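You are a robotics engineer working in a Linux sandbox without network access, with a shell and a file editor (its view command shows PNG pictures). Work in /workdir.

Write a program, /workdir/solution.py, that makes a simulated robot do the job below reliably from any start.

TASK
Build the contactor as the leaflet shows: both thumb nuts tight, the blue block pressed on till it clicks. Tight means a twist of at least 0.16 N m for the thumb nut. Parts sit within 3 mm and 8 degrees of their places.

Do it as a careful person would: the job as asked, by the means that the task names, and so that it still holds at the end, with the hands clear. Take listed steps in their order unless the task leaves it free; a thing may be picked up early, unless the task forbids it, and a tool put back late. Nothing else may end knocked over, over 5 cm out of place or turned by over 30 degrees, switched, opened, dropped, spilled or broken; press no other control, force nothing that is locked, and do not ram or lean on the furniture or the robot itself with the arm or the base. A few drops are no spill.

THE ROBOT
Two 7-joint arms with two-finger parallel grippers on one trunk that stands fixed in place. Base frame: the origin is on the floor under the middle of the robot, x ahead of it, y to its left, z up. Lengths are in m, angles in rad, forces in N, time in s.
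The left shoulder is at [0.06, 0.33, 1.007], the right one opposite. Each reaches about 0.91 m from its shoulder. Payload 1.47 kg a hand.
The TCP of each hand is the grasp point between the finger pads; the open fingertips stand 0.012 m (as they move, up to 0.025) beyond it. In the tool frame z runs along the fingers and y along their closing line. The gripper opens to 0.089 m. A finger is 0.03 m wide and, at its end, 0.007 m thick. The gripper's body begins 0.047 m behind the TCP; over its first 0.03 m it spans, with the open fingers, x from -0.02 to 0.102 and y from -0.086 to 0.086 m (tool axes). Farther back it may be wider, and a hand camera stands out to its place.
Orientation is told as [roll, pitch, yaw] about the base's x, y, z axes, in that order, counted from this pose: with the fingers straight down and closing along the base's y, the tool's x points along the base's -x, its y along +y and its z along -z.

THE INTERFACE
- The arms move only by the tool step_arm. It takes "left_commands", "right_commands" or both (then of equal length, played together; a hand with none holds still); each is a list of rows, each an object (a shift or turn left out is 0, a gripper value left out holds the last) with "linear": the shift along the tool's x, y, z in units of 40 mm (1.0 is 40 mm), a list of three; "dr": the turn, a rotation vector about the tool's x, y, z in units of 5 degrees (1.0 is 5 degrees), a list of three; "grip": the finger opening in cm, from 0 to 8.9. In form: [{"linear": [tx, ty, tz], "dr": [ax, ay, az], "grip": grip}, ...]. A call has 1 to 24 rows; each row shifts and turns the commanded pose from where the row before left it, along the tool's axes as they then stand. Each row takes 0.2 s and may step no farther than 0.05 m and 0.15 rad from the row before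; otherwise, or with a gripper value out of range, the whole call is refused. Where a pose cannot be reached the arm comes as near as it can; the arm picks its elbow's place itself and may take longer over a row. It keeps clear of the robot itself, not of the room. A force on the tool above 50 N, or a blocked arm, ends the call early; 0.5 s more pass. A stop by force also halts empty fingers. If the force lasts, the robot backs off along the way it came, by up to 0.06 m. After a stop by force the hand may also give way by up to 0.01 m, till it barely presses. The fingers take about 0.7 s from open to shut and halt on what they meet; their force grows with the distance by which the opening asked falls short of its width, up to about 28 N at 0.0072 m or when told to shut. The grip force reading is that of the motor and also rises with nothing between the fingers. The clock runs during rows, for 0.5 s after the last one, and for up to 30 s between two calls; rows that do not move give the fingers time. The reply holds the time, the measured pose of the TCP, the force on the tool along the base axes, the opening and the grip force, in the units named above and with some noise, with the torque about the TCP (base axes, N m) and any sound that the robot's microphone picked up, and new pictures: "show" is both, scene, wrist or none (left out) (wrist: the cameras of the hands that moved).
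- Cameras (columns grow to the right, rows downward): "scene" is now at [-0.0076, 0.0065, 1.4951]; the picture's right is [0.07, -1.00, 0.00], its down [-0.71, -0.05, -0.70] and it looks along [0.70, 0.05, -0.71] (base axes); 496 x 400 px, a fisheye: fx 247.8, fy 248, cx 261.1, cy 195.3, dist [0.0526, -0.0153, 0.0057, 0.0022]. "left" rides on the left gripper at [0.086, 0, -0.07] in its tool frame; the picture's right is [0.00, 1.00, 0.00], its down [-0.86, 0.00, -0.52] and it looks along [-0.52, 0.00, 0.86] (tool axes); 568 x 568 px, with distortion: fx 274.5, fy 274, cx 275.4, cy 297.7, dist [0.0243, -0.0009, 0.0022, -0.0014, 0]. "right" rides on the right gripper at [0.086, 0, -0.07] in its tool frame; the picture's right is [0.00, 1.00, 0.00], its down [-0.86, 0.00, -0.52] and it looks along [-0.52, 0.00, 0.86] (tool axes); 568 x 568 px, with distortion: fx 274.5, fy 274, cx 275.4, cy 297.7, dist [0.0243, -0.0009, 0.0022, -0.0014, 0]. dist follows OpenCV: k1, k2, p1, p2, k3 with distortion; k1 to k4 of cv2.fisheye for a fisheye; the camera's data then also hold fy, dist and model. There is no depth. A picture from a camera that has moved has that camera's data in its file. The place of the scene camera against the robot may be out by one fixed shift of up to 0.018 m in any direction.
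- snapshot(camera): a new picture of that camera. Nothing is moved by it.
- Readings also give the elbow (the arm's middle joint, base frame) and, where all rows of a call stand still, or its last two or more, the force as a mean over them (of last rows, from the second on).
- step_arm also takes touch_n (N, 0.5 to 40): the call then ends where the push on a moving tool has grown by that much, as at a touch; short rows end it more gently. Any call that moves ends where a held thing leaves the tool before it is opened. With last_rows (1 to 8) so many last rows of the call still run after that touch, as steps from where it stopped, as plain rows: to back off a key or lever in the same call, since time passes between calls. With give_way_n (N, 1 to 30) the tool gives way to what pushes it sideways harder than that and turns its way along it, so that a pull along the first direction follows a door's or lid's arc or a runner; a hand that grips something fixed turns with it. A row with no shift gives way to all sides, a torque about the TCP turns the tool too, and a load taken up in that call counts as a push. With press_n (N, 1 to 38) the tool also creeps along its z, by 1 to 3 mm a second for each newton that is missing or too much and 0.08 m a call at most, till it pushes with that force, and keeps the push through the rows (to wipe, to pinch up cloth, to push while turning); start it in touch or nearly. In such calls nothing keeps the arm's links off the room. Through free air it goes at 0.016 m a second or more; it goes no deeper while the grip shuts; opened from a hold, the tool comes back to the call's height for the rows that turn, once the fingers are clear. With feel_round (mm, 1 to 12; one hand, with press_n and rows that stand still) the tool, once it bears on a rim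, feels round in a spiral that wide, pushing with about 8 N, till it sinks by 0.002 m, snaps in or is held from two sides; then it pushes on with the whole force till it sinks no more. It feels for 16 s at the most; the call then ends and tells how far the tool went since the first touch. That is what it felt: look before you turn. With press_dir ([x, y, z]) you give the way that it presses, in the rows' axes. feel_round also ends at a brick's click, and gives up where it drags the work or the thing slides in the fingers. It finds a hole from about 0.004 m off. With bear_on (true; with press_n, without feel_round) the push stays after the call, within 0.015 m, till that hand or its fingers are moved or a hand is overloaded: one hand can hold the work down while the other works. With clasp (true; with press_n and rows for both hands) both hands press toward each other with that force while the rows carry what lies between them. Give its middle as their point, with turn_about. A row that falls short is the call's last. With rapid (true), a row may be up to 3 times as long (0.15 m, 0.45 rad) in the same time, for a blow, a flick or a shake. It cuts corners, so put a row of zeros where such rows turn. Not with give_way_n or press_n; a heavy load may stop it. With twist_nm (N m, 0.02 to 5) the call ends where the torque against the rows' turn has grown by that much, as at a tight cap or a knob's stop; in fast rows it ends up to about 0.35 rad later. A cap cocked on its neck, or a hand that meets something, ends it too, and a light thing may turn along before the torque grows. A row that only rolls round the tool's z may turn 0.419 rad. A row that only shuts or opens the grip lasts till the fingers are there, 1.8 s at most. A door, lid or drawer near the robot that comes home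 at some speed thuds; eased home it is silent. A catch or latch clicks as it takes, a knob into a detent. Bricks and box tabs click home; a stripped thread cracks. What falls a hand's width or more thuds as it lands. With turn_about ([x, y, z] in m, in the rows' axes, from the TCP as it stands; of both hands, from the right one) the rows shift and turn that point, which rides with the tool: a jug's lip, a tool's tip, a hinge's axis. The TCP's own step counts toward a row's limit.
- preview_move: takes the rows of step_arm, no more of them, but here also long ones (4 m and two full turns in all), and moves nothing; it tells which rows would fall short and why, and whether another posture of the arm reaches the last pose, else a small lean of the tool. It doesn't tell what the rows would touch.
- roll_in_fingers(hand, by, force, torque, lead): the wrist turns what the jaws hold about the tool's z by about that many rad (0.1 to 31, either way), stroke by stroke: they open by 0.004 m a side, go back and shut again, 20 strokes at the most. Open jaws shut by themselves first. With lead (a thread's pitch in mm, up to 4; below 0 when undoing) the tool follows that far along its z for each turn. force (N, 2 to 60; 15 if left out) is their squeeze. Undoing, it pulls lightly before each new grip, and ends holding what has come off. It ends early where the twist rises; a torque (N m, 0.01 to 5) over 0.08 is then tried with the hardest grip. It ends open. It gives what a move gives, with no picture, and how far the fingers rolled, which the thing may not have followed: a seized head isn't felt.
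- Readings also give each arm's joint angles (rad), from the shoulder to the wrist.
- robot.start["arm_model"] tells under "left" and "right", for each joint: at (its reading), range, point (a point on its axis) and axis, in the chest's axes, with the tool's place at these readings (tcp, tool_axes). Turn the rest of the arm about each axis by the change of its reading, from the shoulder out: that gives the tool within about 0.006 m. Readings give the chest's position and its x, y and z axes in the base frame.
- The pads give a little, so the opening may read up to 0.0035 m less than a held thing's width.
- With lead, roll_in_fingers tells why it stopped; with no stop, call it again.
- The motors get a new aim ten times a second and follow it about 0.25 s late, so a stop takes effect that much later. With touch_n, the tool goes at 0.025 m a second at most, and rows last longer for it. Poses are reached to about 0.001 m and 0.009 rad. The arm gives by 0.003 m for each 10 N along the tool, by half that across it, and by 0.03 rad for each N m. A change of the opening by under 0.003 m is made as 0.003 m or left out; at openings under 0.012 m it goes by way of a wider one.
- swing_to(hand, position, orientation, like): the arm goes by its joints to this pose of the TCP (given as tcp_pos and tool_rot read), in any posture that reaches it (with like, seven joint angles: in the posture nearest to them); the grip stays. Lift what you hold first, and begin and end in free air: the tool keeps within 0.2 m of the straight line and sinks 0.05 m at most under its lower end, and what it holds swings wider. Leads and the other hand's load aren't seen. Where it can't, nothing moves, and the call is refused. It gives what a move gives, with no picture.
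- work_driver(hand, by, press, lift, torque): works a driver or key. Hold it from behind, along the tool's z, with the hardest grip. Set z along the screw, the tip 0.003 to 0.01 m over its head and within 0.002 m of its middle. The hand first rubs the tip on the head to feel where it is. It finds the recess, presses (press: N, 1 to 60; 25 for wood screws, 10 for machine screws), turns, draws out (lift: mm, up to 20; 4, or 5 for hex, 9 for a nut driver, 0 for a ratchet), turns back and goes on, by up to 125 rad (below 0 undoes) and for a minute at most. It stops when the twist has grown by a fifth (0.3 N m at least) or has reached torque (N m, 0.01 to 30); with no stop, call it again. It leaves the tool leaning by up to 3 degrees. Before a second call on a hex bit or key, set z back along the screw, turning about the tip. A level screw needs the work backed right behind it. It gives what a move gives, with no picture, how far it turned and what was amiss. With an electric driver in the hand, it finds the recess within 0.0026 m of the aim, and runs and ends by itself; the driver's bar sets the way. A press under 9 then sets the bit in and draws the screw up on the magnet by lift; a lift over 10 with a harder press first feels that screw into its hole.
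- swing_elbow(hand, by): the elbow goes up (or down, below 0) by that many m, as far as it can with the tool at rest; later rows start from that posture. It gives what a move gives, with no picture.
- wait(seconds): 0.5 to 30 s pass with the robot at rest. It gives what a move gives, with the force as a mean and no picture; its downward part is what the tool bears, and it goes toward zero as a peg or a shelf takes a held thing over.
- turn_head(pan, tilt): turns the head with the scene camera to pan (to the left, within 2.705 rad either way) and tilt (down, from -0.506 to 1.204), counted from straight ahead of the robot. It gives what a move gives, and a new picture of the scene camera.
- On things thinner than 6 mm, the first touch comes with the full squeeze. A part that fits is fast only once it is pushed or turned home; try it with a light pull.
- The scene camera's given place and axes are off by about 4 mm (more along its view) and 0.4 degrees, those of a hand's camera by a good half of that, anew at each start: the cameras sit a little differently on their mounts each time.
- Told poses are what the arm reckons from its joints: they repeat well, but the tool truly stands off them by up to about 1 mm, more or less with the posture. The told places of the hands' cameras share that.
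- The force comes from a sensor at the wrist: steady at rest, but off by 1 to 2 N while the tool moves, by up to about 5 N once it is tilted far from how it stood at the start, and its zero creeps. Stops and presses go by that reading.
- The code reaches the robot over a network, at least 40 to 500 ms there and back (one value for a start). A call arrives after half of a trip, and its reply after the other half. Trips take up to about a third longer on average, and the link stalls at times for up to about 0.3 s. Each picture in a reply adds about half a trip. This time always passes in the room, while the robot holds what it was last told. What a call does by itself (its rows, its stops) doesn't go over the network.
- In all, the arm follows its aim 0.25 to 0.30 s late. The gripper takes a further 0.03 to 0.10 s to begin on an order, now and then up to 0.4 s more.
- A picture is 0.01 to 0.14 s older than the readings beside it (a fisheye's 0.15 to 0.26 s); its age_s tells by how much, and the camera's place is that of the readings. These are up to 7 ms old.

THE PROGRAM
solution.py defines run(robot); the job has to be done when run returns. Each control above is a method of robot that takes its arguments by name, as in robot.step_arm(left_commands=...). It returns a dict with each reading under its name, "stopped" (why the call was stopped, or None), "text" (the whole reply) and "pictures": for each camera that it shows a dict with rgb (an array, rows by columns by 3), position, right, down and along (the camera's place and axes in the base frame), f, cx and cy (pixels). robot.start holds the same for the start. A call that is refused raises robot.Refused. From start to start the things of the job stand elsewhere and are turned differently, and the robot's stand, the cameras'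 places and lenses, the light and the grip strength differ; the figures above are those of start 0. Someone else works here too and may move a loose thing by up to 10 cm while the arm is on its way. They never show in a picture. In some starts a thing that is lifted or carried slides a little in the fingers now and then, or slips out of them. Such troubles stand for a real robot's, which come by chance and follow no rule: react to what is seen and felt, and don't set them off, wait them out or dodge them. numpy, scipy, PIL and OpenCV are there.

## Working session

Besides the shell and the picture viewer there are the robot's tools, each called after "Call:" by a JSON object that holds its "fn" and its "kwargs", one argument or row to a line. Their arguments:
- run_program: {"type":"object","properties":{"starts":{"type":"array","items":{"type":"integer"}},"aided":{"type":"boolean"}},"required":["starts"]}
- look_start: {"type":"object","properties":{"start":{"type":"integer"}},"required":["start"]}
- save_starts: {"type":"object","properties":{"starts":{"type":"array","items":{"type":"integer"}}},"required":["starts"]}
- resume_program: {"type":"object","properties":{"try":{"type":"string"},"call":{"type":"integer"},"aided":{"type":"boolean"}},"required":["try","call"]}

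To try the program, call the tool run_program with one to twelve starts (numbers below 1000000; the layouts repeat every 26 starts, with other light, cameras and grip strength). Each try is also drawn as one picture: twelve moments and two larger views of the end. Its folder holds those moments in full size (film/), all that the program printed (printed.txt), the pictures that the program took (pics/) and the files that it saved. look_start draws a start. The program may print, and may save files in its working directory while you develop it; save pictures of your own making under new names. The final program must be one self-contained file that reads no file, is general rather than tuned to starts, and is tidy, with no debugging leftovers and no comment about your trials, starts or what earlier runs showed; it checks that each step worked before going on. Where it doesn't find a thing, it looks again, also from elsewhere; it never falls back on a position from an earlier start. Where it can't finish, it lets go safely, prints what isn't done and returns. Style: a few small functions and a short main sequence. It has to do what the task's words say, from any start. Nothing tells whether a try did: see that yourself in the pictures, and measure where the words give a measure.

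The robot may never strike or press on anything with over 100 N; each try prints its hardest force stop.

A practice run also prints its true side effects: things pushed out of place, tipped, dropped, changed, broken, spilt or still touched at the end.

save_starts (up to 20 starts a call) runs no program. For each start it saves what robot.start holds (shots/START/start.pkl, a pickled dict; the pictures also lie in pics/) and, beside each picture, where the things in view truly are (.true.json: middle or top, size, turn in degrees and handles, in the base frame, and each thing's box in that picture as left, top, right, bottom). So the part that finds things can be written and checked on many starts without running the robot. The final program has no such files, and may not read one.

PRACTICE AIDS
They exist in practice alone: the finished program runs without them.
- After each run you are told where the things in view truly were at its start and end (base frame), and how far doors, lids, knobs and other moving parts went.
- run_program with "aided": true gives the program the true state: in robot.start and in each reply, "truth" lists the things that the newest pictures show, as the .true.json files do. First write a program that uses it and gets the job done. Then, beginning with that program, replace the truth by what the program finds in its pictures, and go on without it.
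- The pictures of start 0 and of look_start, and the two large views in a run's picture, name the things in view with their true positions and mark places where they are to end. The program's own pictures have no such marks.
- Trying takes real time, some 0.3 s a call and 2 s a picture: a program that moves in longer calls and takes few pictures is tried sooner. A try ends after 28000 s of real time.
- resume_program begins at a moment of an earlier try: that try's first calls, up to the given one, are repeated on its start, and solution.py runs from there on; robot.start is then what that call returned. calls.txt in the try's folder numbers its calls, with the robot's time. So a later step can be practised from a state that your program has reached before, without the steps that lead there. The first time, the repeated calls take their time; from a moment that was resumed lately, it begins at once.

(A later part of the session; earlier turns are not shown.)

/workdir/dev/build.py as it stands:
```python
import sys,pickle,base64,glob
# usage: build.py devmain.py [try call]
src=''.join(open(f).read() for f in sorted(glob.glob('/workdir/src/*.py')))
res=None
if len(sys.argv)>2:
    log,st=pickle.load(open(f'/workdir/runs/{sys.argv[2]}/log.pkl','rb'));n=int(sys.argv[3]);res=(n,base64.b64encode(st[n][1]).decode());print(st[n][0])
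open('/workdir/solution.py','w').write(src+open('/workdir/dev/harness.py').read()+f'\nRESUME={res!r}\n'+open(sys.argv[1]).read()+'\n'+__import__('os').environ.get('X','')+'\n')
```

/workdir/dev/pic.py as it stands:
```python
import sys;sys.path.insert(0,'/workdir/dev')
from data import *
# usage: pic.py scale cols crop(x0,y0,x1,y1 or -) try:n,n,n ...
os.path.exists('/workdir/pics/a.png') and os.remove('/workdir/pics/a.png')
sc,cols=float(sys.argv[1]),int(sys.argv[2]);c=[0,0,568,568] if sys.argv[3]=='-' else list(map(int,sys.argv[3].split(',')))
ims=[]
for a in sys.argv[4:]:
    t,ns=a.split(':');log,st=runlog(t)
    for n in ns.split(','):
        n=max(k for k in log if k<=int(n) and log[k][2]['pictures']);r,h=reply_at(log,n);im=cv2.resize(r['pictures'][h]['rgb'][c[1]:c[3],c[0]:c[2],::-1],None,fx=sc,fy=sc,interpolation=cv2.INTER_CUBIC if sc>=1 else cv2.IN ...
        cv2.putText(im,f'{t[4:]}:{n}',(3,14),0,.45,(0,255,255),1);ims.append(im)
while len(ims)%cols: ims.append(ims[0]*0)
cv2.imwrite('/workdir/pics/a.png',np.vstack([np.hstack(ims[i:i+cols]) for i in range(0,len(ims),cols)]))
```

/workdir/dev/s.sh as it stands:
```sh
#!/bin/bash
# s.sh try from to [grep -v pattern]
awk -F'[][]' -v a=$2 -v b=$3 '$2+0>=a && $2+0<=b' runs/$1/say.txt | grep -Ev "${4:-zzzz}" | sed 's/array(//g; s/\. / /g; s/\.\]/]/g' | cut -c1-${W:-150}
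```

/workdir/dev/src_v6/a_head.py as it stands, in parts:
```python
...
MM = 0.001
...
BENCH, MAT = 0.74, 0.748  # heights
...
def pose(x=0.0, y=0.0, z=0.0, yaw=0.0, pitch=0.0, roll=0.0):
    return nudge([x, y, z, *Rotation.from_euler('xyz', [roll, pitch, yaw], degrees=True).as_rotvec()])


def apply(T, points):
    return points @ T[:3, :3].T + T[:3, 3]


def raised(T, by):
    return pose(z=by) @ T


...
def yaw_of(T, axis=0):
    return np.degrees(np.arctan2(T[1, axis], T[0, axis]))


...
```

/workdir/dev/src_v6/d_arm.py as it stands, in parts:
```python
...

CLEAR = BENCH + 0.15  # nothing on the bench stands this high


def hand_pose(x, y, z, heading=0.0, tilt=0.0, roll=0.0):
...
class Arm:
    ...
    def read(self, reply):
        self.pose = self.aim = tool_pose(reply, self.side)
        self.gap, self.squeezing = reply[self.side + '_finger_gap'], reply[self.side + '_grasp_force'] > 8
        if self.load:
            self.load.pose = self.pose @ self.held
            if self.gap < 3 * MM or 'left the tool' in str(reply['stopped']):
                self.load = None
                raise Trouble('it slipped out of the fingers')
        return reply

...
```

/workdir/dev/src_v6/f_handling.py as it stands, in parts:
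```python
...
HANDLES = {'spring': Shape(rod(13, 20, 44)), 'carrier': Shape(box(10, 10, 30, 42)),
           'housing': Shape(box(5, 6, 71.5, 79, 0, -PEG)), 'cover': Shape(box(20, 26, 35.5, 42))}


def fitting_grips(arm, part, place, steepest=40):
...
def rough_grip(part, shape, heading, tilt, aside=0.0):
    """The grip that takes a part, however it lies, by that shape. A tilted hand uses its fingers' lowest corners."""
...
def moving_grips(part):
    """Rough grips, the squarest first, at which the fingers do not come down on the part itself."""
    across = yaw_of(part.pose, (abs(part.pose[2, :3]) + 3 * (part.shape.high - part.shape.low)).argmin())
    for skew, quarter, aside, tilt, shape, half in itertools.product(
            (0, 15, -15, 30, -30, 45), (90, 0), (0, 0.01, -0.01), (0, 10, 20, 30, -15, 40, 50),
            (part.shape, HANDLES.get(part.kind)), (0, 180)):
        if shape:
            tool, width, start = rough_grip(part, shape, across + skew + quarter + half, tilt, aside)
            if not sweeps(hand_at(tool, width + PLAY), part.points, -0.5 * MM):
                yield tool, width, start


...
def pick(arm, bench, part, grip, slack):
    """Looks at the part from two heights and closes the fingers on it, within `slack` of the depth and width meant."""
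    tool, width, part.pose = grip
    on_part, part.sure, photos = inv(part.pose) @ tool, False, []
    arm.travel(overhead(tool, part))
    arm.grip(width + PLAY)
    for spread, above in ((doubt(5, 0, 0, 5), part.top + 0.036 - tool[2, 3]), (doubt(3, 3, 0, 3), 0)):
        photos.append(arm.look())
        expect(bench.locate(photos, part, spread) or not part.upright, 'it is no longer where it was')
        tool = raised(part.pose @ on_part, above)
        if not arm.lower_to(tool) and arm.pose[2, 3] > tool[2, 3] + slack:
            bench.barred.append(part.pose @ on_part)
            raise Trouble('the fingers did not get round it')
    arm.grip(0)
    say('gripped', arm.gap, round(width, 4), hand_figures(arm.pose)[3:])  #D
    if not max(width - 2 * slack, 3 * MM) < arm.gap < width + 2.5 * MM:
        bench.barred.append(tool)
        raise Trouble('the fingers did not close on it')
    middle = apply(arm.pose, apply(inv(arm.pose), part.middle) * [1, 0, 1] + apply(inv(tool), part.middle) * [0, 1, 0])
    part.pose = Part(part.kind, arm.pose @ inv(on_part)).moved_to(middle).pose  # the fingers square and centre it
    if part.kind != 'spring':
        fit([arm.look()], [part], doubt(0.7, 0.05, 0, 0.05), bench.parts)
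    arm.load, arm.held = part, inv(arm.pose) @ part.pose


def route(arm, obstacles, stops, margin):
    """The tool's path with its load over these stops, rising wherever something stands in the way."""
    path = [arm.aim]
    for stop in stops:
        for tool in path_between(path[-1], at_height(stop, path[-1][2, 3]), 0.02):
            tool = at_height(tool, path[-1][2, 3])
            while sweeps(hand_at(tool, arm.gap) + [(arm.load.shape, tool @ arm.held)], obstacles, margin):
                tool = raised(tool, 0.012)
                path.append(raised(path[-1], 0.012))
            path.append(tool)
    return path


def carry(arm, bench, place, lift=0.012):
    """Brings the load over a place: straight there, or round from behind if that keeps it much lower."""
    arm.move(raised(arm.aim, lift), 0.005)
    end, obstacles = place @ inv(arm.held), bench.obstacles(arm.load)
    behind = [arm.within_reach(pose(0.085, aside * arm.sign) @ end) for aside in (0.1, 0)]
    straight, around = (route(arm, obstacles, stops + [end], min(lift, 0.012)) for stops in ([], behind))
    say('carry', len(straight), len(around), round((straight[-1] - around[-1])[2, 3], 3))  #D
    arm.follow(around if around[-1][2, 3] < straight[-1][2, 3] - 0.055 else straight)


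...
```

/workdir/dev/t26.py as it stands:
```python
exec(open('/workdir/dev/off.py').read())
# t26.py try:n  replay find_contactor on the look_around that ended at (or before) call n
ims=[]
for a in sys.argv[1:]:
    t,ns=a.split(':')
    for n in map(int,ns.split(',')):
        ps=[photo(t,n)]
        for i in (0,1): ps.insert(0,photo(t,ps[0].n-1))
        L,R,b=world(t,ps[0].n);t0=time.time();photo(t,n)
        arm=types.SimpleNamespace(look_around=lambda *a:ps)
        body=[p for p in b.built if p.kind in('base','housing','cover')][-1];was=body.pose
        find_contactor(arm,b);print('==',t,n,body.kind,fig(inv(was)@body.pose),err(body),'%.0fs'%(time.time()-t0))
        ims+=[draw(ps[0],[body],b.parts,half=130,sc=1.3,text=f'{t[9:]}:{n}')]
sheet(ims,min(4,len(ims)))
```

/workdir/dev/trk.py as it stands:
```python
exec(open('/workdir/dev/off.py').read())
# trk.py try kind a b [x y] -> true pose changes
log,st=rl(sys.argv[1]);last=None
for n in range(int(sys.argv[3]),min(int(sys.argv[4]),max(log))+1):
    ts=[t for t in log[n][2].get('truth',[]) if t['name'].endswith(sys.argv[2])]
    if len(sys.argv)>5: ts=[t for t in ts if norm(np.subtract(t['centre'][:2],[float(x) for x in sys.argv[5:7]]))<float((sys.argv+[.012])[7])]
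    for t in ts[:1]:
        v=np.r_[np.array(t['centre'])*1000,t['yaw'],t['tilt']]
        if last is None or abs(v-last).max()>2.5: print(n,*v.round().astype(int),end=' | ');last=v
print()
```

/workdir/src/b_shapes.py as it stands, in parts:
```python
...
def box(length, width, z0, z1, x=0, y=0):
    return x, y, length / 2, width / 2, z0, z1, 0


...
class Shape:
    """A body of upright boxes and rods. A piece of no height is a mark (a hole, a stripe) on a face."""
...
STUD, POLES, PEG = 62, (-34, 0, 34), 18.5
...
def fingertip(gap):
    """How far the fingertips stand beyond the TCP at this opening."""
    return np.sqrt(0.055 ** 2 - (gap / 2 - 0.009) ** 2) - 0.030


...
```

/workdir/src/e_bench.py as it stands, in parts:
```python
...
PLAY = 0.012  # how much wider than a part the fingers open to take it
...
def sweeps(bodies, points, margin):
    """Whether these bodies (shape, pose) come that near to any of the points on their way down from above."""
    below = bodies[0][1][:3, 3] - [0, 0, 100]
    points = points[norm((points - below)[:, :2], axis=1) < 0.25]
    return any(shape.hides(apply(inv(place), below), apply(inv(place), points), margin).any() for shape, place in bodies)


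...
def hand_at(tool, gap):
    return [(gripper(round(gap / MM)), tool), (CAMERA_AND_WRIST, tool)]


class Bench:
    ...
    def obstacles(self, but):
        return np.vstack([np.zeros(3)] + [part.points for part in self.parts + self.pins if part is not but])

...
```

```bash
cd /workdir && export OMP_NUM_THREADS=1 OPENBLAS_NUM_THREADS=1 && sed -i 's/^        ims+=\[draw(ps\[0\],\[body\]/        print([p.n for p in ps],*LINES,sep="\\n") if os.environ.get("V") else 0;LINES.clear()\n&/' dev/t26.py && sed -i '1a import os' dev/t26.py && V=1 python dev/t26.py 030_start226:446,454,462,470 | cut -c1-220
```

```text
== 030_start226 446 base [0. 0. 0. 0. 0. 0.] T[ -1.5 -16.6  -0.5] -2 0 3s
[442, 444, 446]
[446] locate base [614.6 10.9 741. 0. 0. -91.6] by [-2.3 0.1 0. -1.8] [0.16 0.45 0. ] [0.31 0.28 0.08 0.28 0.28] T[-1.6 -18.9 -0.5] -0 0
[446] locate base [640.6 210.6 741. 0. 0. -69.6] by [0.3 -1.1 0. 0.9] [0.04 0.09 0.09] [0.09 0.06 0.06 0.04 0.04] T[-27.6 -218.6 -0.5] -22 0
== 030_start226 454 base [17.  -0.4  0.   0.   0.  -1.8] T[-1.2  0.4 -0.5] -0 0 4s
[450, 452, 454]
[454] locate base [614.6 10.1 741. 0. 0. -91.3] by [-1.5 0.1 0. -1.6] [0.53 0.5 0.41] [0.51 0.49 0.47 0.24 0.27] T[-1.6 -18.1 -0.5] -1 0
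[454] locate base [614.2 -8.4 741. 0. 0. -91.5] by [0.3 -0.2 0. 0. ] [0.75 0.87 0.73] [0.82 0.78 0.78 0.75 0.67] T[-1.2 0.4 -0.5] -0 0
== 030_start226 462 base [17.4 -0.4  0.   0.   0.  -1.8] T[-1.2  0.7 -0.5] -0 0 4s
[458, 460, 462]
[462] locate base [614.7 10.2 741. 0. 0. -91.5] by [-1.5 0.2 0. -1.7] [0.56 0.5 0.38] [0.51 0.46 0.46 0.31 0.33] T[-1.7 -18.2 -0.5] -1 0
[462] locate base [614.2 -8.7 741. 0. 0. -91.5] by [0.6 -0.3 0. 0. ] [0.69 0.81 0.74] [0.78 0.75 0.75 0.39 0.76] T[-1.2 0.7 -0.5] -0 0
== 030_start226 470 base [17.4 -0.6  0.   0.   0.  -1.8] T[-1.   0.8 -0.5] -0 0 3s
[466, 468, 470]
[470] locate base [614.5 10.2 741. 0. 0. -91.4] by [-1.6 0. 0. -1.6] [0.54 0.48 0.39] [0.5 0.47 0.45 0.3 0.3 ] T[-1.5 -18.2 -0.5] -1 0
[470] locate base [614. -8.8 741. 0. 0. -91.5] by [0.3 -0.3 0. -0.1] [0.75 0.86 0.73] [0.81 0.78 0.78 0.59 0.64] T[-1. 0.8 -0.5] -0 0
```

View /workdir/pics/a.png

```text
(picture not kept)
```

```bash
cd /workdir && export OMP_NUM_THREADS=1 OPENBLAS_NUM_THREADS=1 && python - <<'E'
from dev.sub import sub
s=open('src/f_handling.py').read()
if 'raised(tool, 0.012)' in s:
    sub('f_handling.py',"""                tool = raised(tool, 0.012)
                path.append(raised(path[-1], 0.012))
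""","""                tool = raised(tool, 0.008)
                path.append(raised(path[-1], 0.008))
""")
    sub('f_handling.py',"""    end, obstacles = place @ inv(arm.held), bench.obstacles(arm.load)
""","""    end, obstacles = place @ inv(arm.held), bench.obstacles(arm.load) + [0, 0, 4 * MM]  # the load may slide down
""")
E
W=170 dev/s.sh 030_start221 280 400 'peck|slid'; echo; python dev/c.py 030_start221 326 338 left; python dev/trk.py 030_start221 housing 276 460
```

```text
[280] INJECT housing 22 26 [656 73.5 880.8 0.2 0 -99.9]
[282] TROUBLE housing it slipped out of the fingers
[282] ===== trouble t 688.0
[290] locate base [614.7 9.8 740.7 0 0 -90 ] by [-0.1 -0.2 0 -0.1] [0.73 0.79 0.85] [0.82 0.8 0.76 0.41 0.78] T[-0.7 -0.8 -0.2] 0 0
[294] locate base [614.7 9.7 741 0 0 -90 ] by [0.1 0 0.4 0 ] [0.85 0.88] [0.89 0.48 0.85 0.87 0.66] T[-0.7 -0.7 -0.5] 0 0
[294] locate housing [615.8 9.2 748.2 0 0 -90 ] by [0.5 1.1 1.2 0.1] [0.2 0.18] [0.22 0.17 0.17 0.21 0.15] T[241.2 83.8 -11.7] 23 92
[294] seated False 0.12 [0 0 0 0 0 0]
[300] search housing [0.66 0.07] 0 None None
[306] search housing [0.6 0.06] 0 None None
[314] search housing [0.6 -0.06] 0 None None
[322] search housing [0.8 0.06] 0.71 [893.8 109 777.6 92.2 4.2 -67 ] T[-0.5 -0.6 -0.1] -0 92
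[328] search housing [0.86 0.09] 0.72 [893.8 108.7 777.7 92.1 4.2 -67 ] T[-0.5 -0.3 -0.2] -0 92
[328] via [688.8 281.5 785 -92.1 -4.2 143 ] [-52.14 40 0 ] [-22.14 40 0 ]
[331] locate housing [893.8 108.7 777.7 -92.1 -4.2 112.9] by [0 0 0.1 0 ] [0.98] [1.01] T[-0.4 -0.4 -0.2] 0 92
[334] locate housing [893.7 108.9 777.9 -92.1 -4.2 112.9] by [0.2 -0.1 -0.1 0 ] [0.99 0.88] [0.96] T[-0.4 -0.6 -0.4] 0 92
[338] gripped 0.0 0.0088 [-52.4 40.11 0.11]
[338] TROUBLE housing the fingers did not close on it
[338] ===== trouble t 839.7
[347] locate base [614.8 9.8 741 0 0 -90 ] by [-0.1 0 0 0 ] [0.75 0.84 0.77] [0.82 0.8 0.75 0.57 0.55] T[-0.8 -0.8 -0.5] -0 0
[351] locate base [614.9 9.8 740.8 0 0 -90 ] by [0.1 0.1 -0.2 0 ] [0.83 0.88] [0.88 0.85 0.85 0.85 0.55] T[-0.9 -0.8 -0.3] -0 0
[351] locate housing [615.8 9.3 748.1 0 0 -90 ] by [0.5 0.9 1.3 0 ] [0.21 0.19] [0.23 0.16 0.18 0.19 0.14] T[241.2 83.7 -11.6] 23 92
[351] seated False 0.12 [0 0 0 0 0 0]
[357] search housing [0.86 0.09] 0.7 [893.7 108.6 778 92.1 4.1 -67 ] T[-0.3 -0.3 -0.5] 0 92
[357] via [688.9 281.5 785.1 -92.1 -4.1 143 ] [-52.18 40 0 ] [-22.18 40 0 ]
[360] locate housing [893.3 108.5 778 -92.1 -4.1 113 ] by [0.1 0 0.4 0 ] [0.99] [1.02] T[0.1 -0.2 -0.5] -0 92
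[363] locate housing [893.4 108.8 778.1 -92.1 -4.1 113.2] by [0.2 -0.1 -0.2 0 ] [0.99 0.89] [0.97] T[-0 -0.3 -0.6] -0 92
[367] gripped 0.0 0.0088 [-51.83 39.99 -0.23]
[367] TROUBLE housing the fingers did not close on it
[367] ===== trouble t 921.5
[376] locate base [614.7 9.8 740.8 0 0 -90 ] by [-0.1 -0.2 0 -0.1] [0.78 0.81 0.87] [0.84 0.83 0.8 0.32 0.81] T[-0.7 -0.8 -0.3] 0 0
[380] locate base [614.7 9.8 740.6 0 0 -89.9] by [0 0 -0.2 0.1] [0.85 0.89] [0.9 0.86 0.86 0.87 0.61] T[-0.7 -0.8 -0.1] -0 0
[380] locate housing [615.3 9.4 747.9 0 0 -90 ] by [0.4 0.6 1.3 0 ] [0.2 0.22] [0.24 0.17 0.16 0.19 0.14] T[241.7 82.6 -11.4] 23 92
[380] seated False 0.12 [0 0 0 0 0 0]
[386] search housing [0.86 0.09] 0.69 [893.8 108.7 777.9 92 4.1 -66.6] T[-0.5 -1.1 -0.5] -0 92
[386] via [584.4 439 776.8 -92 -4.1 38.4] [-51.74 50 0 ] [-126.74 50 0 ]
[389] locate housing [893.4 108.8 777.9 -92 -4.1 113.4] by [0.3 0 0.3 0 ] [1] [1.03] T[-0.1 -1.2 -0.5] -0 92
[392] locate housing [893.4 108.8 778 -92 -4.1 113.5] by [0 -0.1 0 0 ] [1 0.98] [1.02] T[-0.1 -1.2 -0.7] -0 92
[396] gripped 0.0 0.0088 [-51.71 50.19 0.11]
[396] TROUBLE housing the fingers did not close on it
[396] ===== trouble t 1003.4

326 step_ 1 show | 773 -6 941 0 30 0 g65.5 F1   
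327 step_ 6 | 817 193 941 0 30 0 g65.5 F1   
328 step_ 1 show | 818 194 941 0 30 0 g65.5 F0   
329 step_ 8 | 816 88 916 -53 40 0 g65.5 F1   
330 step_ 2 | 816 88 915 -52 40 0 g20.3 F1   
331 step_ 1 show | 816 88 915 -52 40 0 g20.3 F1   
332 step_ 1 | 820 84 915 -52 40 0 g20.3 F1   
333 step_ 14 touch_n | 820 84 847 -52 40 0 g20.3 F1   
334 step_ 1 show | 820 84 848 -52 40 0 g20.3 F1   
335 step_ 1 | 820 84 848 -52 40 0 g20.3 F1   
336 step_ 6 touch_n | 821 83 833 -53 40 0 g20.3 F1 STOP  
337 step_ 1 | 820 84 834 -52 40 0 g20.3 F1   
338 step_ 2 | 820 84 834 -52 40 0 g0.0 F0   
276 770 249 788 -126 0 | 279 770 249 801 -126 0 | 280 656 73 920 -100 0 | 281 857 93 776 -67 92 | 
```

```bash
cd /workdir && python - <<'E'
import glob,collections,re
C=collections.Counter();S=collections.Counter();N=0;full=0
for f in sorted(glob.glob('runs/*/say.txt')):
    L=open(f).read().splitlines();inj=0;N+=1
    full+=any('DONE' in l for l in L)
    for i,l in enumerate(L):
        if 'INJECT' in l: inj=1
        elif 'TROUBLE' in l and 'slide' not in l:
            if not inj and 'slipped' in l: C[l.split()[2]]+=1
            inj=0
print(N,full,C)
E
ls runs | cut -c1-3 | uniq -c | tr '\n' ' '
```

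```text
82 25 Counter({'spring': 6, 'terminal': 6, 'bridge': 5, 'core': 3, 'pad': 3, 'coil': 3, 'housing': 3, 'it': 2, 'block': 1, 'carrier': 1, 'nut': 1, '()': 1, 'cover': 1})
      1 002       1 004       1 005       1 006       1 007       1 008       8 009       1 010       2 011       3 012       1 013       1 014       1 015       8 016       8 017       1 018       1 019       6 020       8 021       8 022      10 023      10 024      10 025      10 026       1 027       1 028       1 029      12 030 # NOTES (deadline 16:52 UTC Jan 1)
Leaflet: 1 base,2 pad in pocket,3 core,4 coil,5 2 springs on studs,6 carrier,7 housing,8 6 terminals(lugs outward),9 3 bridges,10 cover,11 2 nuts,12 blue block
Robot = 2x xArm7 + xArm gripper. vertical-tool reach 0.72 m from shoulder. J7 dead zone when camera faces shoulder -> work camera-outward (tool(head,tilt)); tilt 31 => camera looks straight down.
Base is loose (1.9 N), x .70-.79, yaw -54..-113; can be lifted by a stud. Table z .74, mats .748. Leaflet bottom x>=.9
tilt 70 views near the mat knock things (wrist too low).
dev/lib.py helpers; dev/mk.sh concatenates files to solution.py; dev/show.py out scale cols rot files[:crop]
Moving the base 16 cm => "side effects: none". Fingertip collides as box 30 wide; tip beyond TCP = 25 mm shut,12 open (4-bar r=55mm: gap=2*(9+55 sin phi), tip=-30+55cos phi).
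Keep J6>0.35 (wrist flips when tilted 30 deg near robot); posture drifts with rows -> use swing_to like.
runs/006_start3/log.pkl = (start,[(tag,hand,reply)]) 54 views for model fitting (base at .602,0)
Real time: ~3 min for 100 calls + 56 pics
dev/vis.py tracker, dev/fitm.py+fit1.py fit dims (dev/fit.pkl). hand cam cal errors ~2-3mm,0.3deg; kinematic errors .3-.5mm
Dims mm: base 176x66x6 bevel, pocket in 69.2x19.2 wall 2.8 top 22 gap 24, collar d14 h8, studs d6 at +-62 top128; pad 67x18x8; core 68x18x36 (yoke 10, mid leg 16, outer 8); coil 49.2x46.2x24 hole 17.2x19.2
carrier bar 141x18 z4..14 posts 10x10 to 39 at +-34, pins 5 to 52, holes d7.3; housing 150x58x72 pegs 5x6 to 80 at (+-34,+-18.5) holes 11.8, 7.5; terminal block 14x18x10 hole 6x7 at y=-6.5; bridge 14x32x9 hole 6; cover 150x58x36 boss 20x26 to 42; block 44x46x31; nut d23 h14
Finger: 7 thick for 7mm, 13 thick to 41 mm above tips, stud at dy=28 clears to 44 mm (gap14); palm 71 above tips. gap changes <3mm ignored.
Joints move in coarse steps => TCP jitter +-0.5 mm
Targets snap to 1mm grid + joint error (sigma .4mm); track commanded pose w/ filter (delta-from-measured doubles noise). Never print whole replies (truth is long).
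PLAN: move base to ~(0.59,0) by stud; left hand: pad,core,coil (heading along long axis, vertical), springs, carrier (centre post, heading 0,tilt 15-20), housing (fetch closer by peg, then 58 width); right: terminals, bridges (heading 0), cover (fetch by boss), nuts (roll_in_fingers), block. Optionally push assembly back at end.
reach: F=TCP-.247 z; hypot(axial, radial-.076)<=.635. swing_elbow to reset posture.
runs/009_start{27,31,32,35,40,44,46,47} (9 views per hand): survey+calib views log.pkl (aided truth)
```

```bash
cd /workdir && export OMP_NUM_THREADS=1 OPENBLAS_NUM_THREADS=1 && for a in "231 273 308 housing" "228 607 694 cover" "230 621 668 cover"; do set -- $a; W=130 dev/s.sh 030_start$1 $2 $3 'peck|slid|locate|seated|====|None None'; python dev/trk.py 030_start$1 $4 $2 800; done; python dev/pic.py .55 4 - 030_start231:304 030_start228:639,690 030_start230:664
```

```text
[273] INJECT housing 18 26 [677.9 105.1 855.8 -0.1 0.3 -102.6]
[274] HEARD thud
[275] TROUBLE housing it slipped out of the fingers
[293] search housing [0.68 0.1 ] 0.7 [713.4 69.4 774.2 90.6 -3.2 76.6] T[0.2 -1.3 0.2] -1 91
[299] search housing [0.75 0.06] 0.75 [713.3 69.1 774 90.4 -3.1 76.6] T[0.2 -0.9 0.3] -1 91
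[299] via [631.2 175.3 781.6 -90.4 3.1 -28.4] [-13.42 30 0 ] [61.58 30 0 ]
[308] gripped 0.0 0.0053 [-13.38 30.02 0.11]
[308] TROUBLE housing the fingers did not close on it
273 678 104 896 -103 0 | 274 752 59 774 -104 91 | 
[607] INJECT cover 17 25 [672.1 -93.2 867.9 -0.4 -0.1 -88.9]
[609] TROUBLE cover it slipped out of the fingers
[627] search cover [0.67 -0.09] 0.69 [748.5 -35.6 784.1 -180 0 -86.6]
[633] search cover [0.75 -0.04] 0.52 [748.4 -35.3 788 -180 0 -86.7]
[633] via [710 -230 789.8 -180 0 -86.7] [3.33 20 0 ] [3.33 20 0 ]
[643] gripped 0.0 0.02 [3.76 20 -0.11]
[643] TROUBLE cover the fingers did not close on it
[662] search cover [0.75 -0.03] 0.51 [749 -35.4 788.8 -180 0 -86.4]
[684] search cover [0.75 -0.04] 0.54 [749 -35.1 787.9 180 0 -86.4]
[684] via [710 -230 789.8 180 0 -86.4] [3.6 30 0 ] [3.6 30 0 ]
[694] gripped 0.0 0.02 [3.59 30.08 0 ]
[694] TROUBLE cover the fingers did not close on it
607 671 -91 889 -89 0 | 608 746 -34 762 -86 177 | 609 747 -34 761 -87 180 | 
[621] INJECT cover 22 28 [659.6 -78.7 881.5 -0.3 -0.2 -91.5]
[623] TROUBLE cover it slipped out of the fingers
[653] search cover [0.8 -0.06] 0.82 [866.7 -50.9 741.3 0 0 78.4] T[0.3 0.9 -1.2] -0 0
[659] search cover [0.87 -0.05] 0.72 [866.7 -50.8 741.6 0 0 78.4] T[0.3 0.8 -1.5] -0 0
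[659] via [755 -270 748 0 0 -101.6] [18.39 40 0 ] [18.39 40 0 ]
[668] STOPPED stopped in row 2 (right hand): the held thing left the tool; the commanded pose is now the measured one
[668] gripped 0.0 0.0303 [19.11 39.82 -0.4 ]
[668] TROUBLE cover the fingers did not close on it
621 661 -77 901 -92 0 | 622 867 -50 761 -102 0 | 668 874 -47 761 -104 0 | 
```

View /workdir/pics/a.png

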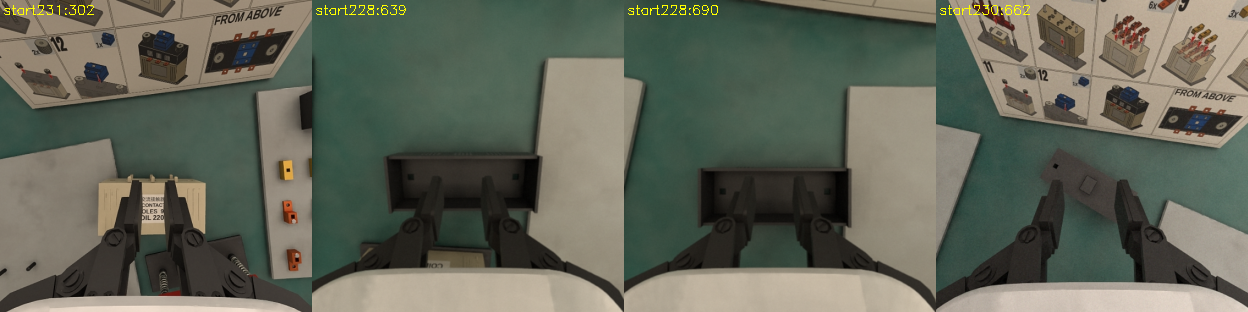

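```bash
cd /workdir && export OMP_NUM_THREADS=1 OPENBLAS_NUM_THREADS=1 && python - <<'E'
from dev.sub import sub
sub('f_handling.py','''           'housing': Shape(box(5, 6, 71.5, 79, 0, -PEG)), 'cover': Shape(box(20, 26, 35.5, 42))}
''','''           'housing': Shape(box(5, 6, 71.5, 79, 0, -PEG)), 'cover': Shape(box(20, 26, 35.5, 42))}
END_WALL = Shape(box(3.5, 20, 0, 20, 73.4))  # of an upturned housing or cover
''')
sub('f_handling.py','''    """Rough grips, the squarest first, at which the fingers do not come down on the part itself."""
    across = yaw_of(part.pose, (abs(part.pose[2, :3]) + 3 * (part.shape.high - part.shape.low)).argmin())
    for skew, quarter, aside, tilt, shape, half in itertools.product(
            (0, 15, -15, 30, -30, 45), (90, 0), (0, 0.01, -0.01), (0, 10, 20, 30, -15, 40, 50),
            (part.shape, HANDLES.get(part.kind)), (0, 180)):
        if shape:
            tool, width, start = rough_grip(part, shape, across + skew + quarter + half, tilt, aside)
            if not sweeps(hand_at(tool, width + PLAY), part.points, -0.5 * MM):
                yield tool, width, start
''','''    """Rough grips, the squarest first, at which the fingers get some of the part between them and do not come down on it."""
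    across = yaw_of(part.pose, (abs(part.pose[2, :3]) + 3 * (part.shape.high - part.shape.low)).argmin())
    shapes = filter(None, (part.shape, END_WALL if part.upside_down and part.is_long else HANDLES.get(part.kind)))
    for skew, quarter, aside, tilt, shape, half in itertools.product(
            (0, 15, -15, 30, -30, 45), (90, 0), (0, 0.01, -0.01), (0, 10, 20, 30, -15, 40, 50), shapes, (0, 180)):
        tool, width, start = rough_grip(part, shape, across + skew + quarter + half, tilt, aside)
        x, _, z = apply(inv(tool) @ part.pose, shape.points).T
        bites = ((abs(x) < 0.014) & (z < fingertip(width) - MM)).any()
        if bites and not sweeps(hand_at(tool, width + PLAY), part.points, -0.5 * MM):
            yield tool, width, start
''')
E
cat dev/t16.py; cat dev/m6.py; grep -h "gripped" runs/02[45]_*/say.txt | awk '{print $4, $3}' | sort | awk '{a[$1]=a[$1]" "$2} END{for(k in a) if (k<0.011) print k, substr(a[k],1,80)}'
```

```text
exec(open('/workdir/dev/off.py').read())
# random fallen poses round the assembly -> plan only
def pick(arm,bench,part,grip,slack):
    arm.aim=arm.pose=grip[0];arm.gap=grip[1];part.pose=grip[2];arm.load=part;arm.held=inv(arm.pose)@part.pose;part.sure=False
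    out.append('%d/%d/w%d'%(*hand_figures(arm.pose)[3:5].round(),arm.gap*1000+.5))
def put_down(arm,bench,place,lift=0):
    arm.load.pose=place if arm.load.kind=='housing' else Part(arm.load.kind,place).pose;out.append('>%d,%d'%(*arm.load.middle[:2]*1000,))
    p=arm.load;p.pose=raised(p.pose,bench.floor(p.middle[None])[0]-p.bottom);arm.load=None
def spares(arms,bench,kind): return [P]
def slide_contactor(arm,bench,place): bench.correct(bench.built[0],place);out.append('SLIDE')
Arm.park=lambda s:0
@functools.lru_cache(None)
def mats(t):
    log,st=rl(t);ns=[n for n in log if log[n][2]['pictures']];return {h:mat_outline(photo(t,n),world(t,0)[2].loose) for h,n in zip(KITS,(ns[0],ns[6]))}
def job(a):
    global out,P
    kind,seed=a;rng=np.random.default_rng(seed);t='021_start'+str(rng.choice([31,44,104,111]))
    n=[n for n,l in says(t) if l.startswith('===== '+('nut' if kind=='block' else kind))][-1];L,R,b=world(t,n);out=[];b.mats=mats(t)
    step=next(s for s in STEPS if s.kind==kind);mate=next(p for p in b.built if p.kind==step.mate);P=next(p for p in b.loose if p.kind==kind)
    sg=1 if kind in KITS['left'] else -1
    while 1:
        q=Part(kind,pose(yaw=rng.uniform(0,360))@pose(roll=rng.choice([0,90,180][:STEEPEST[kind]//90+1-(kind in("core","carrier","pad"))] if len(sys.argv)<4 else [180])))
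        xy=rng.uniform(.55,.8),sg*rng.uniform(-.05,.25);q=q.moved_to((*xy,1));q.pose=raised(q.pose,b.floor(q.points).max()-q.bottom)
        if not any(o.shape.holds(apply(inv(o.pose),q.points),.002).any() or q.shape.holds(apply(inv(q.pose),o.points),.002).any() for o in b.parts if o is not P): break
    P.pose=q.pose;t0=time.time()
    try: fetch([L,R],b,kind,mate,step.seat);ok=1
    except Trouble as e: ok=0
    return kind,ok,'SLIDE' in out,sum(o[0]=='>' for o in out),time.time()-t0,f'{seed}:{fig(q.pose).round()} '+' '.join(out[:7])
kinds=sys.argv[1].split(',')
with multiprocessing.Pool(2) as pool: R=pool.map(job,[(k,s) for k in kinds for s in range(int(sys.argv[2]))],1)
for k in kinds:
    r=[x for x in R if x[0]==k];print(k,'ok',sum(x[1] for x in r),'slides',sum(x[2] for x in r),'shifts %.1f'%np.mean([x[3] for x in r]),'max %.0fs'%max(x[4] for x in r))
    for x in [x for x in r if not x[1]][:3]: print('   ',' '.join(x[5].split()))
INJECTS=[{}]
def inject(robot):
    """drop the load at a random point of a carry to the assembly"""
    rng=np.random.default_rng(int(abs(robot.start['left_tcp_pos'][1])*1e4)+robot.n);global line_up
    plain_line_up=line_up;done=set();INJECT=INJECTS[rng.integers(len(INJECTS))];say('PLAN',INJECT)
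    if INJECT.get('flip') and not RESUME:
        p=[p for p in WORLD[2].loose if p.kind=='nut'][0];p.pose=p.turned_over().pose
    def faulty(arm,bench,mate,step):
        key=len(bench.built)
        if key in done or (RESUME and key==START) or rng.random()>INJECT.get(step.kind,0):
            done.add(key);return plain_line_up(arm,bench,mate,step)
        done.add(key);calls=[]
        def follow(path,**o):
            calls.append(1)
            if len(calls)<2: return Arm.follow(arm,path,**o)
            del arm.follow
            k=rng.integers(int(len(path)*INJECT.get('late',.33)),len(path));Arm.follow(arm,path[:k])
            t=twist_of(inv(arm.aim)@path[k]);part,arm.load=arm.load,None
            say('INJECT',part.kind,k,len(path),fig(part.pose))
            arm.step([{'linear':(t[:3]/.04).tolist(),'grip':arm.gap*100+.8},{},{}],path[k])
            arm.move(raised(arm.aim,.002));raise Trouble('it slipped out of the fingers')
        arm.follow=follow
        try: plain_line_up(arm,bench,mate,step)
        finally: arm.__dict__.pop('follow',0)
    line_up=faulty
def devmain(robot):
    global START
    if not WORLD:
        WORLD[:]=L,R,bench=Arm(robot,'left'),Arm(robot,'right'),Bench()
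        for side in KITS: persist(survey,[L,R],bench,side)
    L,R,bench=WORLD;arms=[L,R];START=len(bench.built);inject(robot)
    again=[RESUME and not all(p.sure for p in bench.loose)]
    def job(arms,bench,*a):
        if again and again.pop(): raise Trouble('resumed')
        return (install if a else place_base)(arms,bench,*a)
    if not bench.built: mark('base');persist(job,arms,bench)
    for step in STEPS[len(bench.built)-1:]:
        if step.kind==globals().get('UNTIL'): break
        mark(step.kind);persist(job,arms,bench,step)
    mark('end');say('DONE')
    if globals().get('TORQUE'):
        for nut in [p for p in bench.built if p.kind=='nut']:
            tool=nut.pose@hand_pose(0,0,.004+fingertip(.024),90)
            R.travel(at_height(tool,.96));R.grip(.036);R.lower_to(tool);R.grip(0);R.look();say('TQ0',truth('nut'),truth('cover'))
            m0=SPY.last['right_moment'][2];o=[]
            for i in range(14):
                r=R.step([{'dr':[0,0,.2]},{},{}],R.aim@pose(yaw=1));o.append((round(90-hand_figures(R.pose)[3],1),round(r['right_moment'][2]-m0,2)))
                if abs(o[-1][1])>.2: break
            R.look();say('TQ',np.array(o).tolist(),truth('nut'),truth('cover'));R.release();R.travel(at_height(R.aim,.96))
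0.01  0.0099 0.0099 0.0099 0.0099 0.0099 0.0099 0.0099 0.0099 0.01 0.01 0.01 0.01 0.0
0.006  0.0059 0.0059 0.0059 0.0059 0.0059 0.0059 0.0059 0.0059 0.006 0.006 0.006 0.006
0.009  0.0094
0.005  0.0047 0.0047 0.0047 0.0048 0.0048 0.0048 0.0048 0.0048 0.0048 0.0048 0.0048 0.
```

```bash
cd /workdir && export OMP_NUM_THREADS=1 OPENBLAS_NUM_THREADS=1 && grep -c END_WALL src/f_handling.py && python - <<'E'
from dev.sub import sub
if 'EMPTY' not in open('src/d_arm.py').read():
    sub('d_arm.py',"CLEAR = BENCH + 0.15  # nothing on the bench stands this high\n","CLEAR = BENCH + 0.15  # nothing on the bench stands this high\nEMPTY = 1.5 * MM  # fingers that shut this far hold nothing\n")
    sub('d_arm.py',"if self.gap < 3 * MM or","if self.gap < EMPTY or")
    sub('f_handling.py',"max(width - 2 * slack, 3 * MM)","max(width - 2 * slack, EMPTY)")
E
timeout 280 python dev/t16.py cover,housing 14 flip; timeout 280 python dev/t16.py cover,housing 14
```

```text
2
cover ok 14 slides 0 shifts 3.0 max 9s
housing ok 13 slides 0 shifts 3.1 max 11s
    11:[782. -29. 819. 180. 0. 53.] 53/30/w58 >635,-549 53/-35/w58 >635,-549
cover ok 14 slides 1 shifts 1.8 max 9s
housing ok 14 slides 0 shifts 1.9 max 8s
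```

```bash
cd /workdir && export OMP_NUM_THREADS=1 OPENBLAS_NUM_THREADS=1 && timeout 500 python dev/t16.py pad,core,coil,spring,carrier,terminal,bridge,nut,block 12; X="INJECTS=[dict(cover=1,nut=.5,late=.2),dict(housing=1,flip=1,late=.2),dict(coil=1,bridge=.4,nut=1)]" python dev/build.py dev/m6.py && python -c "import ast;ast.parse(open('solution.py').read())" && tail -3 solution.py
```

```text
pad ok 12 slides 0 shifts 0.2 max 4s
core ok 12 slides 0 shifts 1.1 max 5s
coil ok 12 slides 0 shifts 1.2 max 9s
spring ok 12 slides 0 shifts 1.1 max 9s
carrier ok 12 slides 0 shifts 1.2 max 4s
terminal ok 12 slides 0 shifts 1.5 max 19s
bridge ok 12 slides 0 shifts 1.2 max 9s
nut ok 12 slides 1 shifts 1.2 max 13s
block ok 12 slides 1 shifts 1.5 max 9s
            R.look();say('TQ',np.array(o).tolist(),truth('nut'),truth('cover'));R.release();R.travel(at_height(R.aim,.96))

INJECTS=[dict(cover=1,nut=.5,late=.2),dict(housing=1,flip=1,late=.2),dict(coil=1,bridge=.4,nut=1)]
```

```bash
cd /workdir && tail -1 solution.py && ls runs | tail -2
```

```text
INJECTS=[dict(cover=1,nut=.5,late=.2),dict(housing=1,flip=1,late=.2),dict(coil=1,bridge=.4,nut=1)]
030_start230
030_start231
```

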